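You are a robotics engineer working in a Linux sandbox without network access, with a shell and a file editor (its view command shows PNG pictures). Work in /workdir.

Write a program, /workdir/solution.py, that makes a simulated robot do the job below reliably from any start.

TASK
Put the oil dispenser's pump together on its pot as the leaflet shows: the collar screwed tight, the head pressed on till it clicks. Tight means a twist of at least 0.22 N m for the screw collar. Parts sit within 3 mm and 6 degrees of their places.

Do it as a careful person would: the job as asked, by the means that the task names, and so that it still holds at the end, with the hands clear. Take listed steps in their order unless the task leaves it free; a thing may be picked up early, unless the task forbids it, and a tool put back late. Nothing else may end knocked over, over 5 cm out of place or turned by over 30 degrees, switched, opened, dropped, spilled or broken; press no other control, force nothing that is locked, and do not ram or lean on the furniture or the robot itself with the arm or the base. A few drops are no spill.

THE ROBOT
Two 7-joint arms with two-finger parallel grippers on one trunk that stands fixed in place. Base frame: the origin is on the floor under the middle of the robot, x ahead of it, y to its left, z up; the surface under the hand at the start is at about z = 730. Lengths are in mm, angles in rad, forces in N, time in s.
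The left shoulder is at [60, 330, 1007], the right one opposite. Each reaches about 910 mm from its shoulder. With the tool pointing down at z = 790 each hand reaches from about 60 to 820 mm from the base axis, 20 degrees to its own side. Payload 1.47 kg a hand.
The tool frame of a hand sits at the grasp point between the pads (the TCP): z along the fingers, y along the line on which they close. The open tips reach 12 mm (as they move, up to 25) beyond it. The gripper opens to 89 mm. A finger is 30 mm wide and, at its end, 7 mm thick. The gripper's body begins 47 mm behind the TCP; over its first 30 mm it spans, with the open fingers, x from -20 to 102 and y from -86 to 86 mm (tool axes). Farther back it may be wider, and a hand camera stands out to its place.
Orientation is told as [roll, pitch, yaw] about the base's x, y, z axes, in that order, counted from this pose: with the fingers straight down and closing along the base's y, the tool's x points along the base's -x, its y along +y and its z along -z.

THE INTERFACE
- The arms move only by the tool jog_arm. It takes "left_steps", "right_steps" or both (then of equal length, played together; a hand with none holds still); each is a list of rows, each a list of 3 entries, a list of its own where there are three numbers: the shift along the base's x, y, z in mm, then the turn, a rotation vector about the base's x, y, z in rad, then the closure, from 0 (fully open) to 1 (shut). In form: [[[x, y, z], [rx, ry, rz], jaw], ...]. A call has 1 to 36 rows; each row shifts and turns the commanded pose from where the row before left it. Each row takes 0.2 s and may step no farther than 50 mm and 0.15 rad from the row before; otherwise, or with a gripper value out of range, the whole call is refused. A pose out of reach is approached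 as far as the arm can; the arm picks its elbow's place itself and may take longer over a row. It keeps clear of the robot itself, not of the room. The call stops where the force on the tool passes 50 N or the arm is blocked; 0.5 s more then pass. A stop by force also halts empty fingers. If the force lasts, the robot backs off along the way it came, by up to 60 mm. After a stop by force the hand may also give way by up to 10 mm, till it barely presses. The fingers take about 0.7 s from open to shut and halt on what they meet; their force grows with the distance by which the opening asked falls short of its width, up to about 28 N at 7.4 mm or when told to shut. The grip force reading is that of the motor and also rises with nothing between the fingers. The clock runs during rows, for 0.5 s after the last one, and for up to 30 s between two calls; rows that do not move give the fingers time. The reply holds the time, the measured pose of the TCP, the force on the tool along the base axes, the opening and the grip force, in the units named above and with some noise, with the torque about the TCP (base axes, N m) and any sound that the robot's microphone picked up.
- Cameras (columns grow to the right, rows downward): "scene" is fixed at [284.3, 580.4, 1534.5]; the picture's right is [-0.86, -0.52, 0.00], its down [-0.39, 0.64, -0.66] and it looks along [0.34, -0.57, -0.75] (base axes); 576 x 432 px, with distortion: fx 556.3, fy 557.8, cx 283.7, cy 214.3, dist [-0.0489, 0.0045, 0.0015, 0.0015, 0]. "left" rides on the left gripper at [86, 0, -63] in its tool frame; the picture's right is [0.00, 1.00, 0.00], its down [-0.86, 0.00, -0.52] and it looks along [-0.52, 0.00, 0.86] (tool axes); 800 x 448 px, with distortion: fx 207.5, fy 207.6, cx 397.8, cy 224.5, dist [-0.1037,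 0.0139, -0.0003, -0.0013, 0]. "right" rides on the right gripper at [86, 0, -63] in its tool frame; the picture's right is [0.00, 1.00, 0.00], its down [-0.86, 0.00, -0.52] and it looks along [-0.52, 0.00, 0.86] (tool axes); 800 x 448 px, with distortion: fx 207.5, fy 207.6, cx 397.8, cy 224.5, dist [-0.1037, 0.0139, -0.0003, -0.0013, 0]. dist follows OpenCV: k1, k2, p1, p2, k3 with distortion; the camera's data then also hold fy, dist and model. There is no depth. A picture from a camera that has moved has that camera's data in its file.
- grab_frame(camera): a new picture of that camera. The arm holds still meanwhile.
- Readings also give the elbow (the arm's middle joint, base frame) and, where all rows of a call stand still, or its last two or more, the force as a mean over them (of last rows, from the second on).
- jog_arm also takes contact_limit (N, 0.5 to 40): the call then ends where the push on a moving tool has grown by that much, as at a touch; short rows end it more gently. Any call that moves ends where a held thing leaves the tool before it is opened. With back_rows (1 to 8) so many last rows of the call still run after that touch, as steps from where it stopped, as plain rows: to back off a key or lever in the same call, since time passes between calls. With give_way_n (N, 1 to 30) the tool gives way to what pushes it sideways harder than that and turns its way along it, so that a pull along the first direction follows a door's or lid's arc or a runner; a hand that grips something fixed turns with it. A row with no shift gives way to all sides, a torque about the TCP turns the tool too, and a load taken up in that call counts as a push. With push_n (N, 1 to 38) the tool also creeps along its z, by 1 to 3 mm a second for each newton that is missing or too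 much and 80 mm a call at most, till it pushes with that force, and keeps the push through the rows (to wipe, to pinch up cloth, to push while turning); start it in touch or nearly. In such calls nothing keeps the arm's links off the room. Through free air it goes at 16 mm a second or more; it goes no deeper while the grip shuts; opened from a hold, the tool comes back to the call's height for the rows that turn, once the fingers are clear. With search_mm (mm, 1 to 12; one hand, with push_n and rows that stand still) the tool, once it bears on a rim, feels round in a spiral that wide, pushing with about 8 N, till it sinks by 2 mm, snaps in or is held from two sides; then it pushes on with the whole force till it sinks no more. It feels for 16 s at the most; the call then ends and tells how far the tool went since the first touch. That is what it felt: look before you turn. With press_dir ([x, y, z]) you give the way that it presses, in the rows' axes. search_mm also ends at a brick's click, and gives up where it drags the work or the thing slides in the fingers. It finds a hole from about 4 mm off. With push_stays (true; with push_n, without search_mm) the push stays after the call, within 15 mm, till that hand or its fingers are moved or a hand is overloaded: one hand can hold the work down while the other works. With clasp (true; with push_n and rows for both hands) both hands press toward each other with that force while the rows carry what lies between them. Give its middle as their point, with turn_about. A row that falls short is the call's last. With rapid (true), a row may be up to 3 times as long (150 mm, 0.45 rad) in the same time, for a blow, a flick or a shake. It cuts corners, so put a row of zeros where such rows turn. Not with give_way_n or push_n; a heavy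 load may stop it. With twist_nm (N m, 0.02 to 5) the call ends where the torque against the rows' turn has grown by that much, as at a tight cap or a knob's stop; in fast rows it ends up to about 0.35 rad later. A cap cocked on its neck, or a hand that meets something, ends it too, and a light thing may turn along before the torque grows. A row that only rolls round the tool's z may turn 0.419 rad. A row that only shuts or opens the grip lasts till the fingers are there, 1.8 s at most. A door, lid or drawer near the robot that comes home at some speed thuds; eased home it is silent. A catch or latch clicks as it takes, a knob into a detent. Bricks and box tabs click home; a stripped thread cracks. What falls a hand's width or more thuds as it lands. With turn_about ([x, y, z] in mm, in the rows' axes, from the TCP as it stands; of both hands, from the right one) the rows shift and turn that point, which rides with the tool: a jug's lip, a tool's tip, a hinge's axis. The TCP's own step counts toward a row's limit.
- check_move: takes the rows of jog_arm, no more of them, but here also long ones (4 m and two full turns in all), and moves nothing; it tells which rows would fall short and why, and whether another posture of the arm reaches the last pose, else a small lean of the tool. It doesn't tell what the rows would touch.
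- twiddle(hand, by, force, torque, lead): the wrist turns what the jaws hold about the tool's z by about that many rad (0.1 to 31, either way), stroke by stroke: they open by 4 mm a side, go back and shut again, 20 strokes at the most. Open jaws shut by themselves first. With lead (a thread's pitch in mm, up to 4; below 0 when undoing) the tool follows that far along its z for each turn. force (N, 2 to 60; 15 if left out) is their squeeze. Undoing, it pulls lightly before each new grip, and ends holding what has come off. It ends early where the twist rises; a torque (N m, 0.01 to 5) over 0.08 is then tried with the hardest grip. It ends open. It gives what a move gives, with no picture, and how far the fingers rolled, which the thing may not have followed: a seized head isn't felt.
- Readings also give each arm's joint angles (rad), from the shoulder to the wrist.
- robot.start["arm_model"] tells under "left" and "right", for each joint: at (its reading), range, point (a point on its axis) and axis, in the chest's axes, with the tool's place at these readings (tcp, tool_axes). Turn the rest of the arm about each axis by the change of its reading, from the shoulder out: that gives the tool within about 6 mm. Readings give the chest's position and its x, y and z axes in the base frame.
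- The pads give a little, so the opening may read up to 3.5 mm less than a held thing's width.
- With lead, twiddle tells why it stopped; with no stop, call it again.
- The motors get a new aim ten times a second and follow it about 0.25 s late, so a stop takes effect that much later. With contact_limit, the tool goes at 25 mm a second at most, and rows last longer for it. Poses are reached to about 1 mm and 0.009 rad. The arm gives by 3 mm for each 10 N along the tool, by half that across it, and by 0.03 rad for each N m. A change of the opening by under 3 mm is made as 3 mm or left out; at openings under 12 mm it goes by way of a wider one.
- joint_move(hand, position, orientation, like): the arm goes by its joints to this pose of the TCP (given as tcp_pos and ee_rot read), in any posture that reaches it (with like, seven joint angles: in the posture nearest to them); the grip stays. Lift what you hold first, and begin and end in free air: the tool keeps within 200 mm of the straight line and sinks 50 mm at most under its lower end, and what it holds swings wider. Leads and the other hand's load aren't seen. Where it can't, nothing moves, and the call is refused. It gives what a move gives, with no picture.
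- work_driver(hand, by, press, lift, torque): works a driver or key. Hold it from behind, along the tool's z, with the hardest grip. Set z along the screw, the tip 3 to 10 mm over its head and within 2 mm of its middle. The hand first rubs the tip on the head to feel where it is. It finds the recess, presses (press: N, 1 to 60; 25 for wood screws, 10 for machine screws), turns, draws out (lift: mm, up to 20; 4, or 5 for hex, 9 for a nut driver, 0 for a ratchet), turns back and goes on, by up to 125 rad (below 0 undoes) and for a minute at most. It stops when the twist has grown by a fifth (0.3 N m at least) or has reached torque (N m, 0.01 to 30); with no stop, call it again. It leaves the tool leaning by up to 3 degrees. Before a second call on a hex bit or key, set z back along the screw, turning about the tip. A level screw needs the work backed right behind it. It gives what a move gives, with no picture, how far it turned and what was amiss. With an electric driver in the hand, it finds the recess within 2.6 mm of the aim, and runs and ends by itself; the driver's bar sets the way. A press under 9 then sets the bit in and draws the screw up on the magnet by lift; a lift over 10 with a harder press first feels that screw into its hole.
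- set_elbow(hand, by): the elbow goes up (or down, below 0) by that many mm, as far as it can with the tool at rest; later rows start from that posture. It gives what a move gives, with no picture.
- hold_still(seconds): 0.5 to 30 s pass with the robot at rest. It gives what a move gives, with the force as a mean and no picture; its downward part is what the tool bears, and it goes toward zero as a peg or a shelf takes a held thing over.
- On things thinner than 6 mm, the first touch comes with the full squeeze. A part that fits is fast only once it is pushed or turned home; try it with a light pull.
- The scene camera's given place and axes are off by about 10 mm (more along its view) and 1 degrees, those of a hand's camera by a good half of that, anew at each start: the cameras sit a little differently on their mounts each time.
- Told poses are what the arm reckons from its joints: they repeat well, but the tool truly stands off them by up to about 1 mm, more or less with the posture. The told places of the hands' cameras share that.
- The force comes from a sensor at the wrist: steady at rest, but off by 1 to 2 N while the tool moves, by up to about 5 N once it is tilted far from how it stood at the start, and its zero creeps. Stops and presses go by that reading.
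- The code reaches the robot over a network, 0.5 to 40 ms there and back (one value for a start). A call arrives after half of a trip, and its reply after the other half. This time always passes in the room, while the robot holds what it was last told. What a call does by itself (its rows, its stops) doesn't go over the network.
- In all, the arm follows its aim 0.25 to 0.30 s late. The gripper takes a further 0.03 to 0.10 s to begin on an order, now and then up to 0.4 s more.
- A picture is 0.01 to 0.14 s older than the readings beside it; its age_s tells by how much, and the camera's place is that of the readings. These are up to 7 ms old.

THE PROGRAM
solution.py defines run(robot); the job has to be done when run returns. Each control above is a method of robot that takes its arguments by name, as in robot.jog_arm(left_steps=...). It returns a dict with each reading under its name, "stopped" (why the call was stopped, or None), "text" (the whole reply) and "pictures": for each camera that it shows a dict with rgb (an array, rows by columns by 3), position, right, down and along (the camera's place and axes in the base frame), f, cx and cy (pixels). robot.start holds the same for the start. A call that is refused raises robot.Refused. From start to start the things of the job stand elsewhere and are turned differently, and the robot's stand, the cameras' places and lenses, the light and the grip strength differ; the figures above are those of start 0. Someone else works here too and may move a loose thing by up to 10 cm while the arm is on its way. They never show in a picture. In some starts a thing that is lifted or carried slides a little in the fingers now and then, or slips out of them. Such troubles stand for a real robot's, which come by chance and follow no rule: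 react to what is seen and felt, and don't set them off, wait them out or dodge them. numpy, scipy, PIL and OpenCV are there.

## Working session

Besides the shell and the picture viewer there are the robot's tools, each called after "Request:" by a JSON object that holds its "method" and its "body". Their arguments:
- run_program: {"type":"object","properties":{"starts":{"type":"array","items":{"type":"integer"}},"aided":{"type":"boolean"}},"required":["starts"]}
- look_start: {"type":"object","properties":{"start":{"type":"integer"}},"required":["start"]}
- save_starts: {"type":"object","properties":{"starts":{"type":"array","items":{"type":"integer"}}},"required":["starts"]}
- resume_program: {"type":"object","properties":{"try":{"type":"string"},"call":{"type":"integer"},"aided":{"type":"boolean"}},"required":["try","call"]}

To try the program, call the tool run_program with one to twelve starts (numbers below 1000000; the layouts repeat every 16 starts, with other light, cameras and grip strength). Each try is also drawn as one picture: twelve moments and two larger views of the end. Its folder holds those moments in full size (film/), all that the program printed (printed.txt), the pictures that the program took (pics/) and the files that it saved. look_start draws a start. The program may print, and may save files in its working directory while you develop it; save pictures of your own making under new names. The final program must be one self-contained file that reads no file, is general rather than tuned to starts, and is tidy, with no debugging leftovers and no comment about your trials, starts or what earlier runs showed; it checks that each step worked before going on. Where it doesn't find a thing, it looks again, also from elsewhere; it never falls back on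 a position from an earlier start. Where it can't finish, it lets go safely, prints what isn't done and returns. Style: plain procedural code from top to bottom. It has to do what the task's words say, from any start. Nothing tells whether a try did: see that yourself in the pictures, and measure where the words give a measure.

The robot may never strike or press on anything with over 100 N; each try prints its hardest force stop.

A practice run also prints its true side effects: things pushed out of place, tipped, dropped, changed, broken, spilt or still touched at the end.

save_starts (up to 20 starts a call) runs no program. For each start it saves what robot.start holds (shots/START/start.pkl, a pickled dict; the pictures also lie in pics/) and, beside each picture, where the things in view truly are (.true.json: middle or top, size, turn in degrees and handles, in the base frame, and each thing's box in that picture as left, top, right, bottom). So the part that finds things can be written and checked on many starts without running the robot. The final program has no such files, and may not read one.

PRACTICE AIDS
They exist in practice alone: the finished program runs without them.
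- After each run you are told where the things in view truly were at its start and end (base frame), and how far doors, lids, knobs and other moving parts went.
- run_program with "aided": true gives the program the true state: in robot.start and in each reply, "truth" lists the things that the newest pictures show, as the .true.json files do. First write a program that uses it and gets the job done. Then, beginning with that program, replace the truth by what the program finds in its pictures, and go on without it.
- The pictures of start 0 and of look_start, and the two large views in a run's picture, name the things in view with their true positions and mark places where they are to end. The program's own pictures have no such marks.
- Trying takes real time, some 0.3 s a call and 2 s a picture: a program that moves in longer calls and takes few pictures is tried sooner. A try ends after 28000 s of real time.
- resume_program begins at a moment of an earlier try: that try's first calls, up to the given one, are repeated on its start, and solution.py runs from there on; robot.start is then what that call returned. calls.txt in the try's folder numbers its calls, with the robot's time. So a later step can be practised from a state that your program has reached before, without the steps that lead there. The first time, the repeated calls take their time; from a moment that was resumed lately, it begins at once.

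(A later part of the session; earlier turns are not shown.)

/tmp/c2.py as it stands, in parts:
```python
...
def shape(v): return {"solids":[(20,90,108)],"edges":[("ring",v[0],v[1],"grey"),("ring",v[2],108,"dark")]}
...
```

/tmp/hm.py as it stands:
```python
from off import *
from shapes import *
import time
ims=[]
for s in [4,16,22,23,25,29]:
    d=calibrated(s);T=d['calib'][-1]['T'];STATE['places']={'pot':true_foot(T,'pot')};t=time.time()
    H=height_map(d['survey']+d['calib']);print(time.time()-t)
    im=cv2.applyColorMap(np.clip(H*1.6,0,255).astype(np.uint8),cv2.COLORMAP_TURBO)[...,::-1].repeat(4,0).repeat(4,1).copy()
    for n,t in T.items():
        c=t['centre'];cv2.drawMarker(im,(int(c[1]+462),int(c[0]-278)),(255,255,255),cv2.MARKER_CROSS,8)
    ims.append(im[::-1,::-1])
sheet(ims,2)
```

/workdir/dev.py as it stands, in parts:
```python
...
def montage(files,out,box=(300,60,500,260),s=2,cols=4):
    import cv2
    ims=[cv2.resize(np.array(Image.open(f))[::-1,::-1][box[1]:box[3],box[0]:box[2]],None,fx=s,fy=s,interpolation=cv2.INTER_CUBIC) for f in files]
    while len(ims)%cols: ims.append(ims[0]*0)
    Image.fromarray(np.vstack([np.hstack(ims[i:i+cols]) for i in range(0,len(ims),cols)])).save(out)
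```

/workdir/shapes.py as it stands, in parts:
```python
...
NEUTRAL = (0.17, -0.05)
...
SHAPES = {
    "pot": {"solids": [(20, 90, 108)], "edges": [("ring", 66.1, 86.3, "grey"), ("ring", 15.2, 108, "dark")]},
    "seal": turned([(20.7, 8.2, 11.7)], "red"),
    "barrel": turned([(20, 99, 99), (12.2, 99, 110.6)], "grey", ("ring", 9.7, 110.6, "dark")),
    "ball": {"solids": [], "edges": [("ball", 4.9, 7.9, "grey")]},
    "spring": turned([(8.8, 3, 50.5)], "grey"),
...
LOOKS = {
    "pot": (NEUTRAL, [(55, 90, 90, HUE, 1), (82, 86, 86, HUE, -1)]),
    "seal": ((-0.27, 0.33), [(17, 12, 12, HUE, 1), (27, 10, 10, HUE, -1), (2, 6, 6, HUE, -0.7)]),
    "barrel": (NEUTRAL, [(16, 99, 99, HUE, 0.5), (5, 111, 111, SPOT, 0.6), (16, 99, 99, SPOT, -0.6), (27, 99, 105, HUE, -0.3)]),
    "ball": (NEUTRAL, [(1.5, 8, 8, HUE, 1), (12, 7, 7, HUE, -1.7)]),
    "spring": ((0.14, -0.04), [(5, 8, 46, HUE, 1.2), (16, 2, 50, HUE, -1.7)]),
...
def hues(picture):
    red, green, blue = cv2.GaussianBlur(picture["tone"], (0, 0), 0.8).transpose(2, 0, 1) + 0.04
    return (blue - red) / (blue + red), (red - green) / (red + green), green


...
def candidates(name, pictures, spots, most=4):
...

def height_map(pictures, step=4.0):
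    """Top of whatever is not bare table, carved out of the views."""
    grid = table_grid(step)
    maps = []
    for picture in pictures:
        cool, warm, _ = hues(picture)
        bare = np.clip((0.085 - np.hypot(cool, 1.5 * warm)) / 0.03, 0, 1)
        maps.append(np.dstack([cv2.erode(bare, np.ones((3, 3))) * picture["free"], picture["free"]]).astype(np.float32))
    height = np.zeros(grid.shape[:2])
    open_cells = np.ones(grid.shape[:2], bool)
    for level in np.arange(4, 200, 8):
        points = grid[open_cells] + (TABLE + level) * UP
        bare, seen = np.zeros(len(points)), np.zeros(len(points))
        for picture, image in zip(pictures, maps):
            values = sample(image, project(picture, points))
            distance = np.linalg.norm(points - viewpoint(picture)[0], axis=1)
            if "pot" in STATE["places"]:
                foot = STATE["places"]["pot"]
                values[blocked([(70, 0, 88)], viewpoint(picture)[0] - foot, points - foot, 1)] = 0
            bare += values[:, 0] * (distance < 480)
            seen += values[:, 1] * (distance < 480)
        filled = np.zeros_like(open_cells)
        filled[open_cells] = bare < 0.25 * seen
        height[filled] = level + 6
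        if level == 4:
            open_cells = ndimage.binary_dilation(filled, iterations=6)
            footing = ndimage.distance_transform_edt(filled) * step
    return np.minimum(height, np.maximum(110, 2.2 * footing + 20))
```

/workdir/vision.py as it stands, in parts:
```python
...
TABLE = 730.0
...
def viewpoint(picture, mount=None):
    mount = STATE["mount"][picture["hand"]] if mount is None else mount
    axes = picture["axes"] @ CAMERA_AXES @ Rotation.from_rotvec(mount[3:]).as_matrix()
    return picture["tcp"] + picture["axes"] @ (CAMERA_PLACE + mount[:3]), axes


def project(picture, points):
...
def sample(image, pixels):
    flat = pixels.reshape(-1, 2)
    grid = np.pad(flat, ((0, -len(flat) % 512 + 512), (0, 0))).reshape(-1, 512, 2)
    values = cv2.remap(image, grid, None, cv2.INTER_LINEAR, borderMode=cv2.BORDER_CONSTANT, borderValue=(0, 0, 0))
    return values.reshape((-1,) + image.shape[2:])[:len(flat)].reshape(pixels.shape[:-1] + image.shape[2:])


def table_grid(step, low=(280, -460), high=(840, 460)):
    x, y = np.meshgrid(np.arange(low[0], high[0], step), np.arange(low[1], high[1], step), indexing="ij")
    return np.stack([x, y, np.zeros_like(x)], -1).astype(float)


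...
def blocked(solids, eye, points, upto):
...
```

View /tmp/a.png

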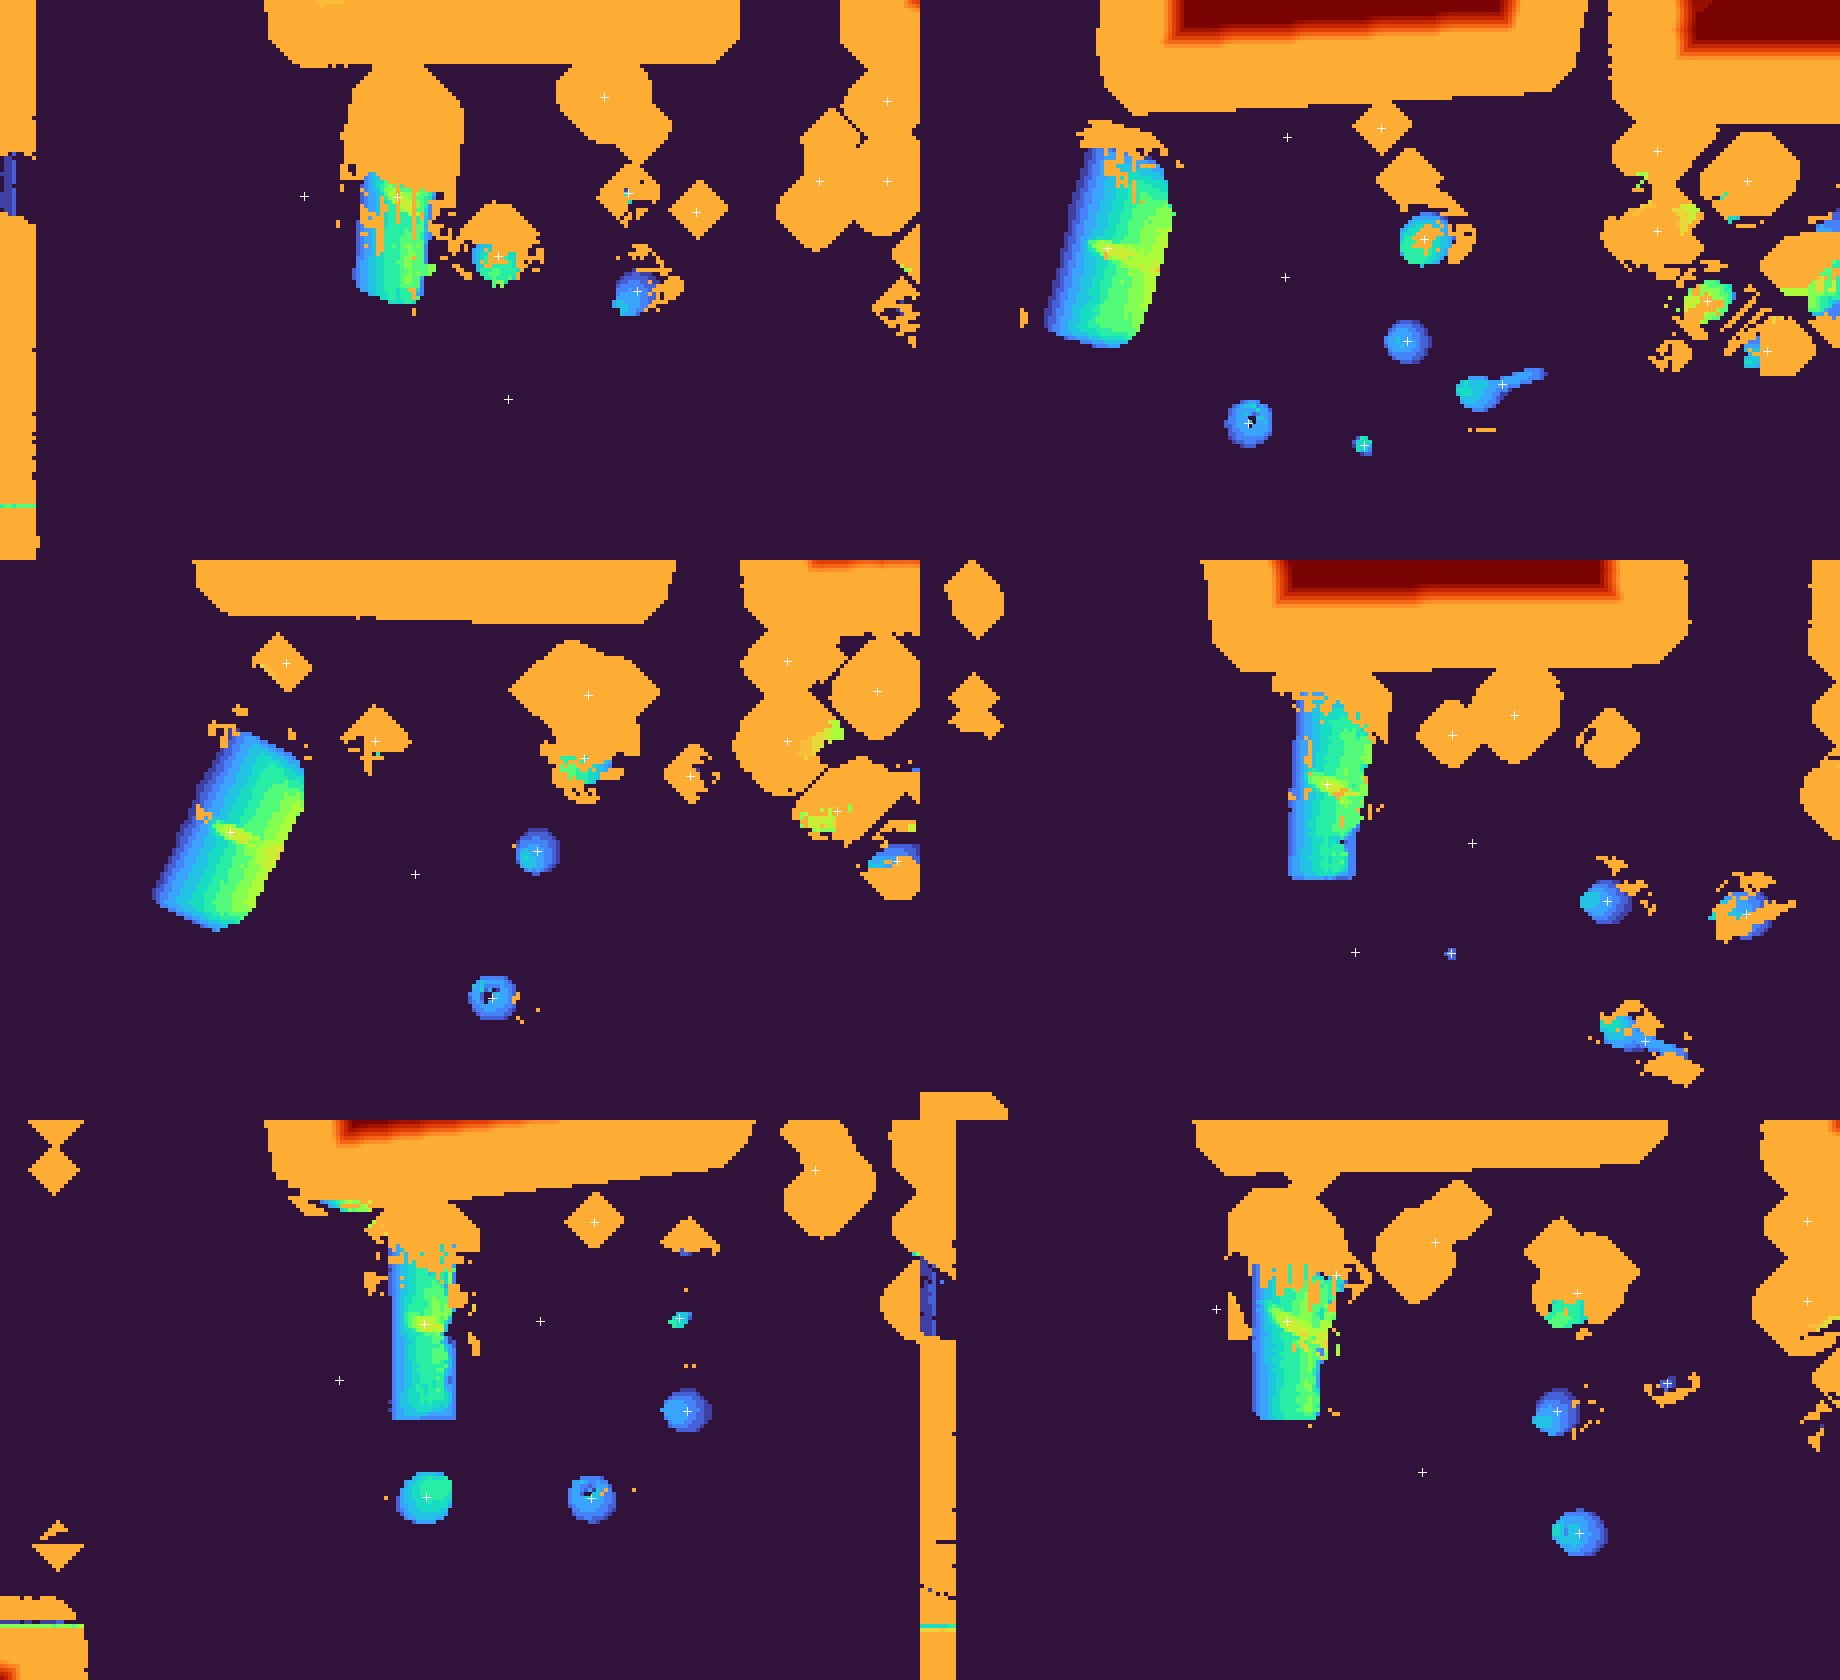

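```bash
cd /workdir && python3 - <<'E'
s=open('shapes.py').read()
a=s.index('def height_map')
s=s[:a]+'''def height_map(pictures, step=4.0):
    """Top of whatever is not bare table, carved out of the views; the white of the leaflets counts as background."""
    maps = []
    for picture in pictures:
        cool, warm, light = hues(picture)
        bare = cv2.erode(np.clip((0.085 - np.hypot(cool, 1.5 * warm)) / 0.03, 0, 1), np.ones((3, 3)))
        white = (np.hypot(cool - NEUTRAL[0], warm - NEUTRAL[1]) < 0.07) & (light > 0.7)
        brown = (cool < -0.04) & (warm > 0.04) & (warm < 0.2)
        maps.append((np.dstack([bare, white, brown, picture["free"]]) * picture["free"][..., None]).astype(np.float32))

    def shares(points):
        total, pot = np.zeros((len(points), 4)), STATE["places"]["pot"]
        for picture, image in zip(pictures, maps):
            eye = viewpoint(picture)[0]
            seen = (np.linalg.norm(points - eye, axis=1) < 480) & ~blocked([(70, 0, 88)], eye - pot, points - pot, 1)
            total += sample(image, project(picture, points)) * seen[:, None]
        return np.vstack([total[:, :3].T / (total[:, 3] + 0.01), total[:, 3] > 0.5])

    grid = table_grid(step) + TABLE * UP
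    bare, white, brown, seen = shares(grid.reshape(-1, 3) + 4 * UP).reshape((4,) + grid.shape[:2])
    taken = (bare < 0.25) & (seen > 0)
    cells = ndimage.binary_dilation(taken, iterations=2)
    height = 10.0 * taken
    for level in np.arange(12, 130, 8):
        above = shares(grid[cells] + level * UP)
        filled = above[0] + above[1] * (white[cells] < 0.4) < 0.25
        height[cells] = np.where(filled & (above[3] > 0), level + 6, height[cells])
    block = ndimage.binary_opening(brown > 0.4, np.ones((4, 4)))
    block = ndimage.binary_dilation(block, iterations=6) & (np.linalg.norm(grid - STATE["places"]["plunger"], axis=2) < 125)
    height[block] = np.minimum(height[block], 27)
    board = ndimage.binary_opening(ndimage.binary_fill_holes(taken & (brown < 0.4)), np.ones((9, 25)))
    slope = 2.1 * step * ndimage.distance_transform_edt(board) + 8
    return np.where(ndimage.binary_dilation(board, iterations=4), slope * ndimage.binary_dilation(board), height)
'''
open('shapes.py','w').write(s)
E
sed -i "s/STATE\['places'\]={'pot':true_foot(T,'pot')}/STATE['places']={n:true_foot(T,n) for n in ('pot','plunger')}/" /tmp/hm.py; python3 /tmp/hm.py; ls runs/010_start1 | head -60 | tr '\n' ' '; cut -c1-230 runs/010_start1/log.txt | grep -vE "^(go|fix) " | sed -n 1,75p
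```

```text
0.6359226703643799
0.6668126583099365
0.5676364898681641
0.5680580139160156
0.5349972248077393
0.5413167476654053
ball_done.pkl ball_done.png ball_held.pkl ball_held.png ball_in.pkl ball_in.png ball_over.pkl ball_over.png ball_pre.pkl ball_pre.png calls.txt film film.png llar_held.pkl llar_held.png llar_in.pkl llar_in.png llar_over.pkl llar_over.png llar_pre.pkl llar_pre.png log.txt nger_done.pkl nger_done.png nger_held.pkl nger_held.png nger_in.pkl nger_in.png nger_over.pkl nger_over.png nger_pre.pkl nger_pre.png pics printed.txt ring_done.pkl ring_done.png ring_held.pkl ring_held.png ring_in.pkl ring_in.png ring_over.pkl ring_over.png ring_pre.pkl ring_pre.png rrel_done.pkl rrel_done.png rrel_held.pkl rrel_held.png rrel_in.pkl rrel_in.png rrel_over.pkl rrel_over.png rrel_pre.pkl rrel_pre.png seal_done.pkl seal_done.png seal_held.pkl seal_held.png seal_in.pkl seal_in.png    TRUE neck seal [390.0, -214.0, 736.0] 35.0 0 [730.0, 742.0]
   TRUE neck seal [390.0, -214.0, 736.0] 35.0 0 [730.0, 742.0]
   TRUE neck seal [390.0, -214.0, 736.0] 35.0 0 [730.0, 742.0]
GRIP neck seal t 9.6 right [389.7, -213.6, 761.9] [0.0, -0.002, -0.007] F [0.0, 0.1, 0.3] T [-0.02, -0.01, 0.0] op 40.7 27.4 q7 -2.421 
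   TRUE neck seal [390.0, -215.0, 874.0] 36.0 0 [868.0, 880.0]
DOWN neck seal t 19.9 right [552.5, -106.8, 867.7] [0.002, 0.0, -0.007] F [0.8, 0.0, -1.4] T [-0.03, -0.05, 0.01] op 40.7 27.7 q7 -3.009 ["stopped in row 8 (right hand): the force on the tool changed by as much as was asked; the c
   TRUE neck seal [553.0, -107.0, 842.0] 35.0 0 [835.0, 848.0]
OPEN t 21.1 right [552.6, -106.6, 868.8] [0.002, 0.002, -0.007] F [-0.1, 0.2, 0.1] T [-0.03, -0.03, 0.0] op 54.0 0.1 q7 -3.009 
   TRUE neck seal [553.0, -107.0, 842.0] 35.0 0 [835.0, 848.0]
   TRUE dispenser pot [553.0, -107.0, 784.0] -95.0 0 [730.0, 838.0]
DOWN touch t 28.6 right [552.5, -107.2, 872.6] [0.002, 0.002, 0.002] F [-0.1, 0.1, 0.6] T [-0.02, 0.01, 0.0] op 26.0 0.1 q7 -3.004 ["stopped in row 10 (right hand): the force on the tool changed by as much as was asked; the comman
DOWN press t 30.0 right [552.7, -107.2, 872.4] [0.002, 0.002, 0.002] F [-1.3, -0.2, 4.2] T [-0.05, 0.04, -0.01] op 26.0 0.0 q7 -3.004 
   TRUE neck seal [553.0, -107.0, 841.0] 35.0 0 [835.0, 847.0]
DOWN press t 31.6 right [552.8, -107.3, 872.0] [0.002, 0.002, 0.002] F [-3.0, -0.9, 7.6] T [-0.07, 0.08, 0.01] op 26.0 0.2 q7 -3.004 
   TRUE neck seal [554.0, -107.0, 841.0] 35.0 0 [835.0, 847.0]
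DOWN press t 33.2 right [552.9, -107.3, 871.8] [0.003, 0.002, 0.002] F [-4.0, -1.4, 9.6] T [-0.03, 0.13, 0.02] op 26.5 0.7 q7 -3.005 
   TRUE neck seal [554.0, -107.0, 841.0] 35.0 0 [835.0, 847.0]
DOWN press t 34.8 right [553.0, -107.1, 870.3] [0.003, 0.002, 0.002] F [-5.1, -1.6, 10.8] T [-0.08, 0.11, 0.01] op 26.5 0.9 q7 -3.007 
   TRUE neck seal [554.0, -107.0, 839.0] 35.0 0 [833.0, 845.0]
DOWN press t 36.4 right [553.3, -107.3, 868.4] [0.003, 0.002, 0.002] F [-5.4, -1.8, 11.4] T [-0.08, 0.14, 0.02] op 26.5 1.4 q7 -3.009 
   TRUE neck seal [554.0, -107.0, 837.0] 35.0 0 [831.0, 843.0]
DOWN press t 38.0 right [553.1, -107.3, 867.1] [0.003, 0.002, 0.002] F [-5.2, -1.9, 11.3] T [-0.05, 0.13, 0.01] op 26.5 0.6 q7 -3.009 
   TRUE neck seal [554.0, -107.0, 836.0] 35.0 0 [830.0, 842.0]
DOWN press t 39.6 right [553.1, -107.1, 867.0] [0.002, 0.002, 0.002] F [-7.6, -2.4, 15.5] T [-0.18, 0.17, 0.01] op 26.7 1.9 q7 -3.007 
   TRUE neck seal [554.0, -107.0, 836.0] 35.0 0 [830.0, 842.0]
rel t 41.0 right [552.4, -107.4, 919.0] [-0.003, -0.006, -0.005] F [-0.2, 0.1, 0.3] T [-0.02, -0.02, 0.0] op 26.0 0.1 q7 -2.936 
   TRUE neck seal [554.0, -107.0, 836.0] 35.0 0 [830.0, 842.0]
   TRUE pump barrel [570.0, 129.0, 785.0] 85.0 0 [730.0, 841.0]
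   TRUE pump barrel [570.0, 129.0, 785.0] 85.0 0 [730.0, 841.0]
   TRUE pump barrel [570.0, 129.0, 785.0] 85.0 0 [730.0, 841.0]
GRIP pump barrel t 51.5 right [569.8, 128.5, 855.5] [0.0, 0.0, 0.0] F [-0.1, 0.2, 0.2] T [-0.06, -0.02, 0.0] op 24.4 27.9 q7 -2.637 
   TRUE pump barrel [569.0, 129.0, 914.0] 85.0 1 [859.0, 970.0]
DOWN pump barrel t 60.2 right [554.3, -107.0, 954.3] [-0.002, -0.004, 0.002] F [0.6, 0.3, 0.2] T [-0.02, -0.11, 0.0] op 24.4 27.8 q7 -2.848 ["stopped in row 10 (right hand): the force on the tool changed by as much as was asked; t
   TRUE pump barrel [554.0, -107.0, 884.0] 85.0 1 [829.0, 940.0]
OPEN t 61.4 right [553.4, -106.5, 954.3] [0.002, 0.005, 0.002] F [0.1, 0.3, 0.2] T [-0.05, 0.01, 0.01] op 36.4 0.1 q7 -2.854 
   TRUE pump barrel [554.0, -107.0, 803.0] 83.0 0 [747.0, 858.0]
   TRUE dispenser pot [553.0, -107.0, 784.0] -95.0 0 [730.0, 838.0]
   TRUE valve ball [587.0, -291.0, 737.0] -144.0 0 [730.0, 744.0]
   TRUE valve ball [587.0, -291.0, 737.0] -144.0 0 [730.0, 744.0]
   TRUE valve ball [587.0, -291.0, 737.0] -144.0 0 [730.0, 744.0]
GRIP valve ball t 73.7 right [586.5, -291.1, 757.0] [-0.002, 0.002, -0.005] F [-0.3, -0.2, 0.1] T [0.03, -0.03, 0.01] op 14.0 28.0 q7 -2.981 
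   TRUE valve ball [588.0, -291.0, 909.0] -143.0 0 [902.0, 916.0]
DOWN valve ball t 86.8 right [553.5, -107.6, 883.3] [0.004, 0.002, 0.004] F [0.0, 0.0, 0.6] T [0.01, -0.03, 0.01] op 14.0 27.7 q7 -2.637 ["stopped in row 13 (right hand): the force on the tool changed by as much as was asked; the 
   TRUE valve ball [554.0, -108.0, 863.0] -143.0 1 [856.0, 870.0]
OPEN t 88.6 right [553.5, -107.6, 883.3] [0.004, 0.002, -0.005] F [-0.2, 0.0, 0.1] T [0.01, -0.02, 0.0] op 20.0 0.1 q7 -2.628 ['heard: thud']
   TRUE valve ball [554.0, -107.0, 762.0] -143.0 7 [754.0, 770.0]
   TRUE dispenser pot [553.0, -107.0, 784.0] -95.0 0 [730.0, 838.0]
   TRUE pump spring [692.0, -168.0, 755.0] 111.0 0 [730.0, 780.0]
   TRUE pump spring [692.0, -168.0, 755.0] 111.0 0 [730.0, 780.0]
   TRUE pump spring [692.0, -168.0, 755.0] 111.0 0 [730.0, 780.0]
GRIP pump spring t 98.0 right [691.9, -167.8, 793.3] [0.004, 0.003, -0.002] F [-0.2, 0.1, 0.1] T [-0.02, -0.04, 0.0] op 18.1 27.9 q7 -2.77 
   TRUE pump spring [692.0, -168.0, 912.0] 111.0 1 [886.0, 937.0]
DOWN pump spring t 111.6 right [552.9, -107.3, 883.3] [0.007, 0.003, 0.0] F [-0.2, 0.0, 0.5] T [0.01, -0.05, 0.01] op 18.1 28.0 q7 -2.632 ["stopped in row 33 (right hand): the force on the tool changed by as much as was asked; the
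   TRUE pump spring [553.0, -107.0, 845.0] 111.0 1 [820.0, 871.0]
OPEN t 112.8 right [552.9, -107.3, 883.2] [0.007, 0.003, 0.0] F [0.1, -0.1, 0.2] T [0.01, 0.01, 0.01] op 30.0 0.0 q7 -2.632 
   TRUE pump spring [553.0, -107.0, 801.0] 100.0 0 [776.0, 826.0]
   TRUE dispenser pot [553.0, -107.0, 784.0] -95.0 0 [730.0, 838.0]
   TRUE pump plunger [574.0, 35.0, 773.0] -78.0 0 [736.0, 811.0]
   TRUE pump plunger [574.0, 35.0, 773.0] -78.0 0 [736.0, 811.0]
   TRUE pump plunger [574.0, 35.0, 773.0] -78.0 0 [736.0, 811.0]
GRIP pump plunger t 126.2 right [574.5, 35.3, 813.7] [0.002, 0.0, 0.0] F [0.0, 0.0, 0.1] T [0.0, -0.01, 0.0] op 12.0 28.2 q7 -2.358 
   TRUE pump plunger [574.0, 35.0, 940.0] -78.0 1 [903.0, 978.0]
DOWN pump plunger t 137.4 right [553.6, -106.8, 903.7] [-0.002, -0.003, 0.0] F [-0.3, 0.0, 0.6] T [0.01, -0.01, 0.0] op 12.0 27.8 q7 -2.627 ["stopped in row 24 (right hand): the force on the tool changed by as much as was asked; t
   TRUE pump plunger [554.0, -107.0, 864.0] -78.0 0 [826.0, 901.0]
OPEN t 138.6 right [553.7, -106.8, 903.6] [-0.002, -0.002, 0.0] F [-0.1, 0.0, 0.2] T [0.0, -0.01, 0.0] op 23.9 0.1 q7 -2.627 
   TRUE pump plunger [554.0, -107.0, 863.0] -78.0 0 [826.0, 901.0]
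   TRUE dispenser pot [553.0, -107.0, 784.0] -95.0 0 [730.0, 838.0]
   TRUE screw collar [409.0, -128.0, 748.0] -152.0 0 [730.0, 766.0]
   TRUE screw collar [359.0, -94.0, 748.0] -153.0 0 [730.0, 766.0]
   TRUE screw collar [359.0, -94.0, 748.0] -153.0 0 [730.0, 766.0]
   TRUE screw collar [359.0, -94.0, 748.0] -153.0 0 [730.0, 766.0]
   TRUE screw collar [359.0, -94.0, 748.0] -153.0 0 [730.0, 766.0]
GRIP screw collar t 152.7 right [358.6, -94.1, 760.8] [0.002, 0.003, 0.0] F [-0.1, 0.3, 0.1] T [-0.05, -0.01, 0.01] op 51.7 28.3 q7 -2.347 
   TRUE screw collar [359.0, -94.0, 987.0] -153.0 0 [969.0, 1006.0]
DOWN collar t 170.9 right [553.1, -106.7, 867.9] [-0.002, 0.0, -0.002] F [-0.5, -0.2, 0.1] T [-0.02, -0.01, -0.01] op 51.7 27.6 q7 -2.601 ["stopped in row 34 (right hand): the force on the tool changed by as much as was asked; the
```

View /tmp/a.png

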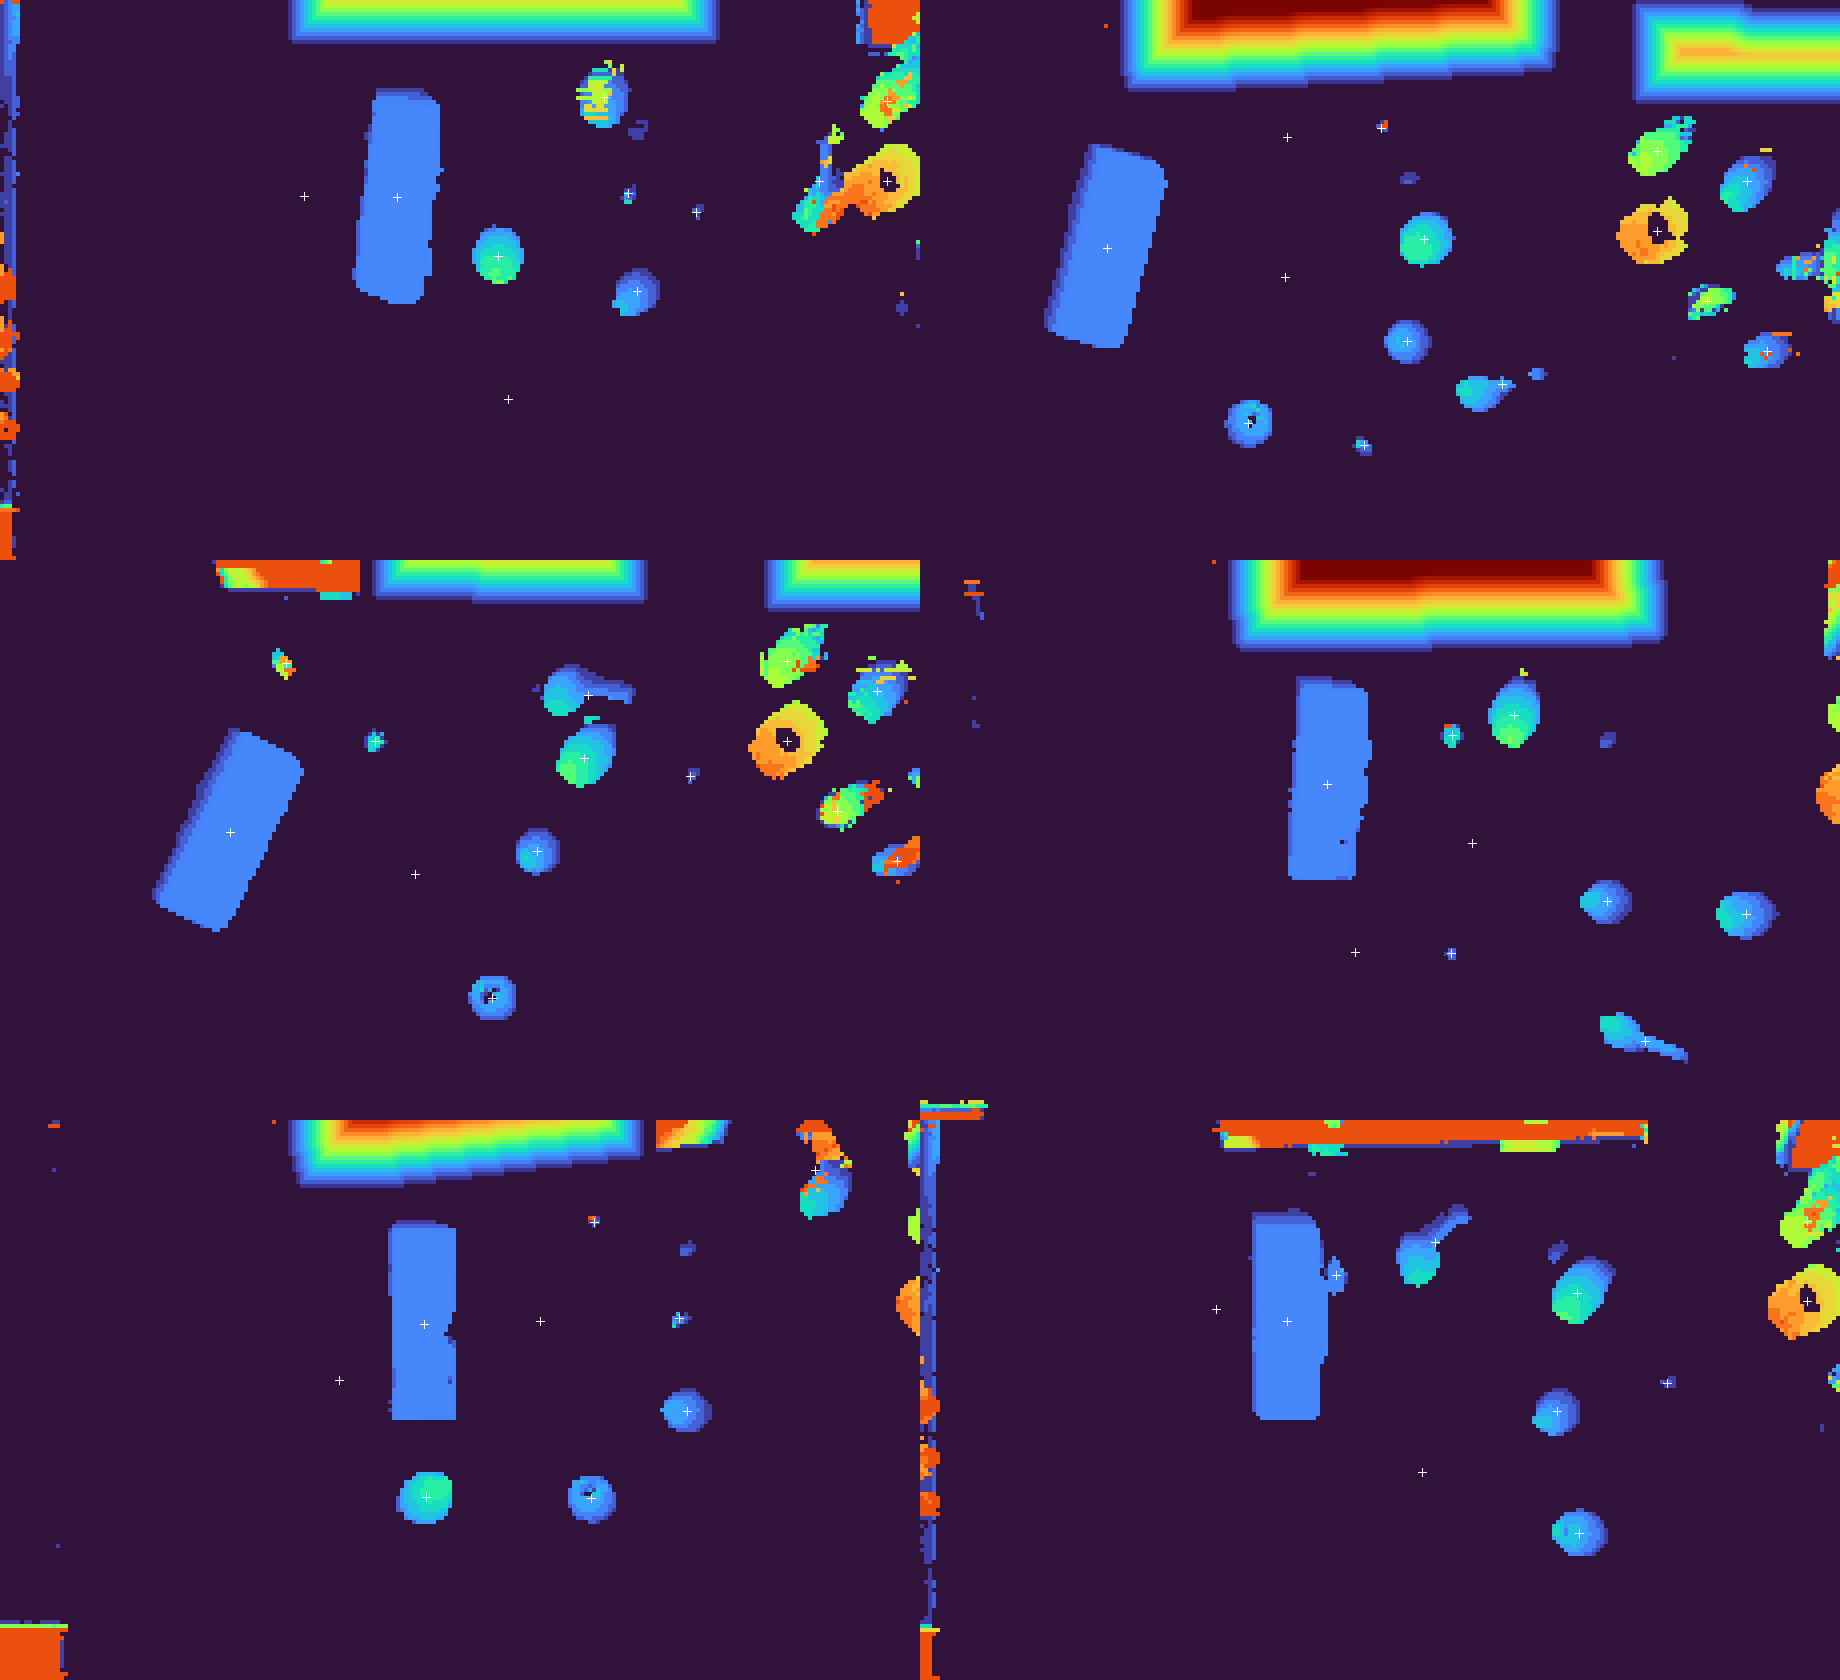

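```bash
cd /workdir
for r in 011 012 013 014; do echo == $r; cut -c1-330 runs/${r}_start1/log.txt | grep -vE "^(go|fix) " | sed 's/right //; s/stopped in row.*/STOP/' | head -42; done | cut -c1-260 | head -120
```

```text
== 011
DOWN push t 172.7 [553.3, -106.5, 865.9] [-0.002, -0.002, -0.002] F [-2.0, -1.1, 3.8] T [-0.03, -0.02, 0.01] op 51.7 27.4 q7 -2.599 
   TRUE screw collar [554.0, -107.0, 853.0] -151.0 1 [835.0, 872.0]
   TRUE dispenser pot [553.0, -107.0, 784.0] -95.0 0 [730.0, 838.0]
TW t 181.8 [553.0, -106.6, 861.6] [0.0, -0.002, 2.288] F [0.0, 0.4, 0.1] T [-0.06, 0.0, 0.01] op 64.8 0.1 q7 1.246 ['fingers rolled: 3.997', 'strokes: 2']
   TRUE screw collar [553.0, -107.0, 851.0] -20.0 0 [833.0, 870.0]
   TRUE dispenser pot [553.0, -107.0, 784.0] -95.0 0 [730.0, 838.0]
TW t 200.2 [553.2, -106.8, 859.9] [0.004, -0.004, 1.445] F [-0.2, 0.1, 0.2] T [-0.02, -0.02, 0.0] op 64.8 0.2 q7 2.054 ['fingers rolled: 3.997', 'strokes: 3']
   TRUE screw collar [553.0, -107.0, 850.0] 111.0 0 [831.0, 868.0]
   TRUE dispenser pot [553.0, -107.0, 784.0] -95.0 0 [730.0, 838.0]
TW t 226.9 [553.6, -107.1, 858.7] [-0.005, -0.007, -2.547] F [0.1, 0.1, -0.1] T [-0.03, 0.03, 0.01] op 64.8 0.1 q7 -0.124 ['fingers rolled: 3.997', 'strokes: 3']
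   TRUE screw collar [553.0, -107.0, 848.0] -118.0 0 [829.0, 866.0]
   TRUE dispenser pot [553.0, -107.0, 784.0] -95.0 0 [730.0, 838.0]
TW t 245.7 [553.7, -107.3, 856.5] [-0.011, -0.003, 2.902] F [0.1, 0.2, 0.4] T [-0.04, 0.02, 0.01] op 64.8 0.0 q7 0.667 ['fingers rolled: 3.997', 'strokes: 3']
   TRUE screw collar [553.0, -107.0, 846.0] 13.0 0 [827.0, 864.0]
   TRUE dispenser pot [553.0, -107.0, 784.0] -95.0 0 [730.0, 838.0]
TW t 281.4 [552.8, -106.2, 855.8] [0.007, 0.005, 0.395] F [0.0, 0.2, 0.3] T [-0.02, 0.0, 0.01] op 64.8 0.0 q7 2.527 ['fingers rolled: 3.176', 'strokes: 6', 'stopped: the twist at the wrist rose to the torque asked for']
   TRUE screw collar [552.0, -107.0, 844.0] 180.0 0 [826.0, 862.0]
   TRUE dispenser pot [552.0, -107.0, 784.0] -102.0 0 [730.0, 838.0]
TW t 302.2 [552.3, -105.6, 855.5] [-0.005, 0.002, -2.1] F [0.0, 0.3, 0.3] T [-0.04, 0.0, 0.01] op 65.2 0.0 q7 -0.878 ['fingers rolled: 0.017', 'strokes: 2', 'stopped: the twist at the wrist rose to the torque asked for']
   TRUE screw collar [552.0, -106.0, 844.0] -179.0 0 [826.0, 862.0]
   TRUE dispenser pot [552.0, -106.0, 784.0] -103.0 0 [730.0, 838.0]
TW t 313.9 [552.7, -105.3, 855.6] [-0.005, 0.002, -2.176] F [0.0, 0.3, 0.2] T [-0.05, -0.01, 0.01] op 64.4 0.0 q7 -0.798 ['fingers rolled: 0.017', 'strokes: 2', 'stopped: the twist at the wrist rose to the torque asked for']
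   TRUE screw collar [552.0, -107.0, 844.0] 178.0 0 [826.0, 862.0]
   TRUE dispenser pot [552.0, -107.0, 784.0] -104.0 0 [730.0, 838.0]
TW t 325.2 [552.7, -105.4, 855.8] [-0.006, 0.0, -2.196] F [0.1, 0.3, 0.4] T [-0.05, 0.03, 0.01] op 64.4 0.1 q7 -0.773 ['fingers rolled: 0.0', 'strokes: 2', 'stopped: the twist at the wrist rose to the torque asked for']
   TRUE screw collar [552.0, -107.0, 844.0] 175.0 0 [826.0, 862.0]
   TRUE dispenser pot [552.0, -107.0, 784.0] -105.0 0 [730.0, 838.0]
   TRUE pump plunger [552.0, -107.0, 863.0] -103.0 0 [826.0, 901.0]
   TRUE neck seal [552.0, -106.0, 836.0] 26.0 0 [830.0, 842.0]
   TRUE pump barrel [552.0, -107.0, 802.0] 74.0 0 [747.0, 858.0]
== 012
taken
GRIP t 247.2 [554.1, -107.4, 856.8] [-0.011, -0.003, 2.903] F [0.0, 0.0, 0.5] T [-0.03, 0.01, 0.01] op 51.7 27.4 q7 0.667 
rest t 248.6 [554.1, -107.4, 856.8] [-0.011, -0.003, 2.903] F [0.1, 0.2, 0.3] T [-0.02, 0.02, 0.01] op 51.7 27.5 q7 0.667 
TW t 255.6 [552.4, -107.7, 855.9] [-0.011, -0.007, 0.907] F [-2.9, -0.3, 0.0] T [-0.02, -0.02, 0.04] op 51.7 27.7 q7 2.59 
      yaws [-101.0, -95.0] [827.0, 863.0]
TW t 257.2 [552.4, -107.6, 855.8] [-0.01, -0.005, 0.806] F [-3.0, -1.1, 0.0] T [-0.02, -0.05, 0.04] op 51.7 27.6 q7 2.686 
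      yaws [-107.0, -95.0] [826.0, 863.0]
TW t 258.8 [552.4, -107.5, 855.8] [-0.012, -0.003, 0.708] F [-4.9, -0.2, 0.4] T [-0.08, -0.03, 0.0] op 51.7 27.7 q7 2.782 
      yaws [-112.0, -95.0] [826.0, 863.0]
TW t 260.4 [552.4, -107.4, 855.7] [-0.012, -0.005, 0.611] F [-3.4, 0.8, 0.2] T [-0.04, -0.02, -0.01] op 51.7 27.7 q7 2.876 
      yaws [-118.0, -95.0] [826.0, 863.0]
TW t 262.0 [552.4, -107.4, 855.7] [-0.012, -0.005, 0.508] F [-3.7, 1.3, 0.0] T [-0.03, 0.0, 0.03] op 51.7 27.4 q7 2.976 
      yaws [-124.0, -95.0] [826.0, 863.0]
TW t 263.6 [552.3, -107.3, 855.6] [-0.013, -0.009, 0.412] F [-3.2, 0.9, 0.1] T [-0.22, 0.04, 0.04] op 51.7 27.6 q7 3.067 
      yaws [-129.0, -95.0] [826.0, 863.0]
TW t 265.2 [552.4, -107.2, 855.6] [-0.012, -0.007, 0.307] F [-3.6, 1.6, 0.3] T [-0.29, -0.01, 0.01] op 51.7 27.6 q7 3.063 
      yaws [-135.0, -95.0] [826.0, 863.0]
TW t 266.8 [552.5, -107.0, 855.5] [-0.012, -0.005, 0.211] F [-4.0, 1.2, 0.1] T [-0.25, 0.05, 0.03] op 51.7 27.9 q7 3.06 
      yaws [-141.0, -95.0] [826.0, 863.0]
TW t 268.4 [553.1, -106.8, 855.5] [-0.01, -0.005, 0.108] F [-3.0, 1.7, 0.3] T [-0.14, 0.09, -0.02] op 51.7 27.5 q7 3.061 
      yaws [-147.0, -96.0] [826.0, 863.0]
TW t 270.0 [553.3, -106.7, 855.2] [-0.007, -0.003, 0.009] F [-10.9, -1.0, 15.3] T [-0.06, 0.21, 0.03] op 51.7 27.6 q7 3.086 
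      yaws [-152.0, -96.0] [826.0, 863.0]
TW t 271.6 [553.3, -106.8, 854.7] [-0.003, -0.011, -0.094] F [-8.8, 1.0, 14.3] T [0.07, 0.2, -0.01] op 51.7 27.2 q7 3.084 
      yaws [-158.0, -96.0] [826.0, 863.0]
TW t 273.3 [553.5, -106.8, 854.4] [-0.003, -0.007, -0.187] F [-8.6, 1.0, 13.2] T [0.11, 0.15, 0.01] op 51.7 27.3 q7 3.081 
      yaws [-163.0, -96.0] [826.0, 862.0]
TW t 274.5 [553.6, -106.9, 854.2] [0.002, -0.007, -0.253] F [-7.0, 0.9, 12.0] T [-0.01, 0.18, 0.05] op 51.7 27.7 q7 3.081 ['right hand out of reach, approached as far as the arm can: row 2 (row 2: joint 7 at its end (1 is at the shoulder); short by 0.0 mm and 
      yaws [-167.0, -96.0] [826.0, 862.0]
== 013
rel t 276.3 [554.0, -106.8, 854.3] [0.0, -0.008, -0.253] F [0.1, 0.1, 0.1] T [-0.02, 0.03, 0.01] op 64.8 0.1 q7 3.081 
rel t 279.9 [556.0, -107.8, 854.0] [-0.014, -0.01, 1.739] F [-0.4, 0.0, 12.3] T [-0.01, 0.01, -0.02] op 64.8 0.0 q7 1.108 
GRIP t 285.2 [553.8, -106.0, 855.1] [-0.003, 0.005, 1.749] F [3.1, -0.2, 0.4] T [-0.04, 0.07, 0.0] op 51.9 27.9 q7 1.112 
rest t 286.7 [553.9, -106.3, 854.1] [-0.01, 0.005, 1.747] F [-7.5, -1.2, 25.3] T [-0.09, 0.27, -0.01] op 51.9 27.6 q7 1.112 
TW t 288.1 [554.0, -106.3, 854.1] [-0.009, 0.001, 1.723] F [-8.0, -1.3, 25.4] T [-0.2, 0.15, 0.08] op 51.9 28.4 q7 1.136 
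      yaws [-168.0, -96.0] [826.0, 862.0]
TW t 289.7 [554.0, -106.3, 854.1] [-0.009, 0.0, 1.7] F [-6.4, 0.1, 25.0] T [-0.21, 0.2, 0.1] op 51.9 28.0 q7 1.157 
      yaws [-169.0, -96.0] [826.0, 862.0]
TW t 291.3 [554.1, -106.3, 854.0] [-0.009, 0.0, 1.667] F [-8.0, -1.4, 25.2] T [-0.24, 0.2, 0.14] op 51.9 27.6 q7 1.192 
      yaws [-171.0, -96.0] [826.0, 862.0]
TW t 292.9 [554.1, -106.3, 854.0] [-0.009, 0.0, 1.646] F [-6.8, 0.0, 25.0] T [-0.24, 0.14, 0.19] op 51.9 27.8 q7 1.211 
      yaws [-172.0, -96.0] [826.0, 862.0]
TW t 294.5 [554.2, -106.3, 853.9] [-0.009, 0.0, 1.614] F [-7.0, -0.1, 24.9] T [-0.24, 0.13, 0.27] op 51.9 28.2 q7 1.243 
      yaws [-174.0, -96.0] [826.0, 862.0]
TW t 296.1 [554.2, -106.3, 853.9] [-0.011, -0.002, 1.588] F [-6.7, -0.4, 24.8] T [-0.19, 0.16, 0.32] op 51.9 27.7 q7 1.267 
      yaws [-176.0, -96.0] [826.0, 862.0]
TW t 297.6 [554.2, -106.3, 853.8] [-0.011, -0.002, 1.553] F [-7.2, -0.5, 25.0] T [-0.21, 0.21, 0.42] op 51.7 27.3 q7 1.302 
      yaws [-177.0, -96.0] [826.0, 862.0]
TW t 299.2 [554.3, -106.4, 853.7] [-0.009, 0.004, 1.529] F [-6.7, 0.0, 24.9] T [-0.25, 0.23, 0.44] op 51.7 27.8 q7 1.328 
      yaws [-177.0, -96.0] [826.0, 862.0]
TW t 300.8 [554.3, -106.3, 853.7] [-0.011, 0.0, 1.494] F [-6.7, -0.1, 24.8] T [-0.19, 0.18, 0.37] op 51.7 27.2 q7 1.363 
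      yaws [-177.0, -96.0] [826.0, 862.0]
TW t 302.4 [554.4, -106.2, 853.7] [-0.011, -0.002, 1.47] F [-6.9, 0.0, 24.9] T [-0.2, 0.14, 0.33] op 51.7 26.8 q7 1.386 
      yaws [-178.0, -96.0] [826.0, 862.0]
TW t 304.0 [554.4, -106.6, 853.7] [-0.011, 0.003, 1.44] F [-8.2, -1.5, 25.1] T [-0.21, 0.19, 0.56] op 51.2 26.0 q7 1.417 
      yaws [-178.0, -96.0] [826.0, 862.0]
TW t 305.6 [554.6, -106.3, 853.6] [-0.011, 0.004, 1.415] F [-8.5, -1.9, 25.1] T [-0.22, 0.19, 0.64] op 51.2 26.6 q7 1.443 
      yaws [-179.0, -96.0] [826.0, 862.0]
TW t 307.2 [554.6, -106.1, 853.6] [-0.011, 0.003, 1.389] F [-5.6, -2.1, 24.5] T [-0.19, 0.27, 0.71] op 51.2 26.2 q7 1.47 
      yaws [180.0, -96.0] [826.0, 862.0]
TW t 308.8 [554.7, -106.2, 853.6] [-0.01, 0.002, 1.361] F [-7.8, -0.8, 25.2] T [-0.29, 0.26, 0.83] op 50.8 26.4 q7 1.497 
      yaws [179.0, -96.0] [826.0, 862.0]
OPEN t 310.5 [555.1, -106.0, 854.2] [-0.012, 0.003, 1.358] F [-0.7, 0.7, 2.7] T [-0.06, -0.03, 0.01] op 65.2 0.1 q7 1.501 
rest t 311.6 [555.1, -106.1, 854.2] [-0.01, 0.003, 1.358] F [-0.6, 0.6, 2.7] T [-0.06, -0.02, 0.01] op 65.2 0.2 q7 1.501 
      yaws [179.0, -96.0] [826.0, 862.0]
   TRUE pump head [565.0, -379.0, 743.0] 34.0 0 [730.0, 756.0]
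   TRUE pump head [565.0, -379.0, 743.0] 34.0 0 [730.0, 756.0]
   TRUE pump head [565.0, -379.0, 743.0] 34.0 0 [730.0, 756.0]
GRIP pump head t 324.2 [545.9, -298.1, 932.9] [-0.014, 0.01, -0.717] F [0.2, 0.3, -0.1] T [-0.05, 0.03, 0.0] op 0.0 21.1 q7 3.058 
   TRUE pump head [565.0, -379.0, 743.0] 34.0 0 [730.0, 756.0]
DOWN t 335.9 [544.4, -296.5, 893.0] [-0.025, 0.017, -0.709] F [0.0, 0.1, 0.3] T [-0.02, 0.01, 0.02] op 0.0 20.7 q7 3.063 
   TRUE pump head [565.0, -379.0, 743.0] 34.0 0 [730.0, 756.0]
== 014
rel t 318.8 [551.5, -107.7, 944.5] [0.002, 0.002, -0.942] F [-0.1, 0.1, 0.2] T [-0.02, -0.01, 0.01] op 65.2 0.0 q7 -2.135 
   TRUE pump head [565.0, -379.0, 743.0] 34.0 0 [730.0, 756.0]
   TRUE pump head [565.0, -379.0, 743.0] 34.0 0 [730.0, 756.0]
   TRUE pump head [565.0, -379.0, 743.0] 34.0 0 [730.0, 756.0]
GRIP pump head t 333.9 [549.6, -357.0, 759.7] [0.002, 0.002, -0.979] F [0.0, 0.3, 0.2] T [-0.04, 0.01, 0.01] op 30.0 27.8 q7 -2.751 
   TRUE pump head [565.0, -379.0, 964.0] 34.0 0 [951.0, 977.0]
DOWN t 347.0 [555.5, -106.8, 927.9] [0.003, 0.0, 3.037] F [-0.2, -0.1, 0.4] T [-0.02, 0.05, 0.02] op 30.0 27.4 q7 -0.054 ["STOP
   TRUE pump head [529.0, -105.0, 911.0] -96.0 0 [898.0, 924.0]
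   TRUE pump plunger [555.0, -107.0, 864.0] 15.0 1 [826.0, 901.0]
DOWN press t 348.6 [555.6, -106.8, 927.8] [0.003, 0.0, 3.037] F [-0.1, 0.2, 2.9] T [-0.03, 0.05, 0.01] op 30.0 27.9 q7 -0.054 
   TRUE pump head [529.0, -104.0, 911.0] -96.0 0 [898.0, 924.0]
   TRUE pump plunger [555.0, -107.0, 863.0] 15.0 1 [826.0, 901.0]
DOWN press t 350.2 [555.7, -106.8, 927.4] [0.003, 0.002, 3.037] F [-0.9, 0.3, 5.7] T [-0.05, 0.08, 0.01] op 30.0 28.1 q7 -0.054 
   TRUE pump head [529.0, -104.0, 911.0] -96.0 0 [898.0, 924.0]
   TRUE pump plunger [555.0, -107.0, 863.0] 15.0 1 [826.0, 901.0]
```

```bash
cd /workdir && python3 - <<'E'
from dev import montage
r='runs/010_start1/'
fs=[r+f'{n}_{k}.png' for n,k in [('seal','over'),('rrel','held'),('rrel','over'),('rrel','done'),('ball','over'),('ring','over'),('nger','held'),('nger','over'),('nger','done'),('llar','held'),('llar','over'),('llar','in')]]
montage(fs,'/tmp/a.png',box=(310,60,490,280),s=2.5,cols=4)
E
```

```text
(no output)
```

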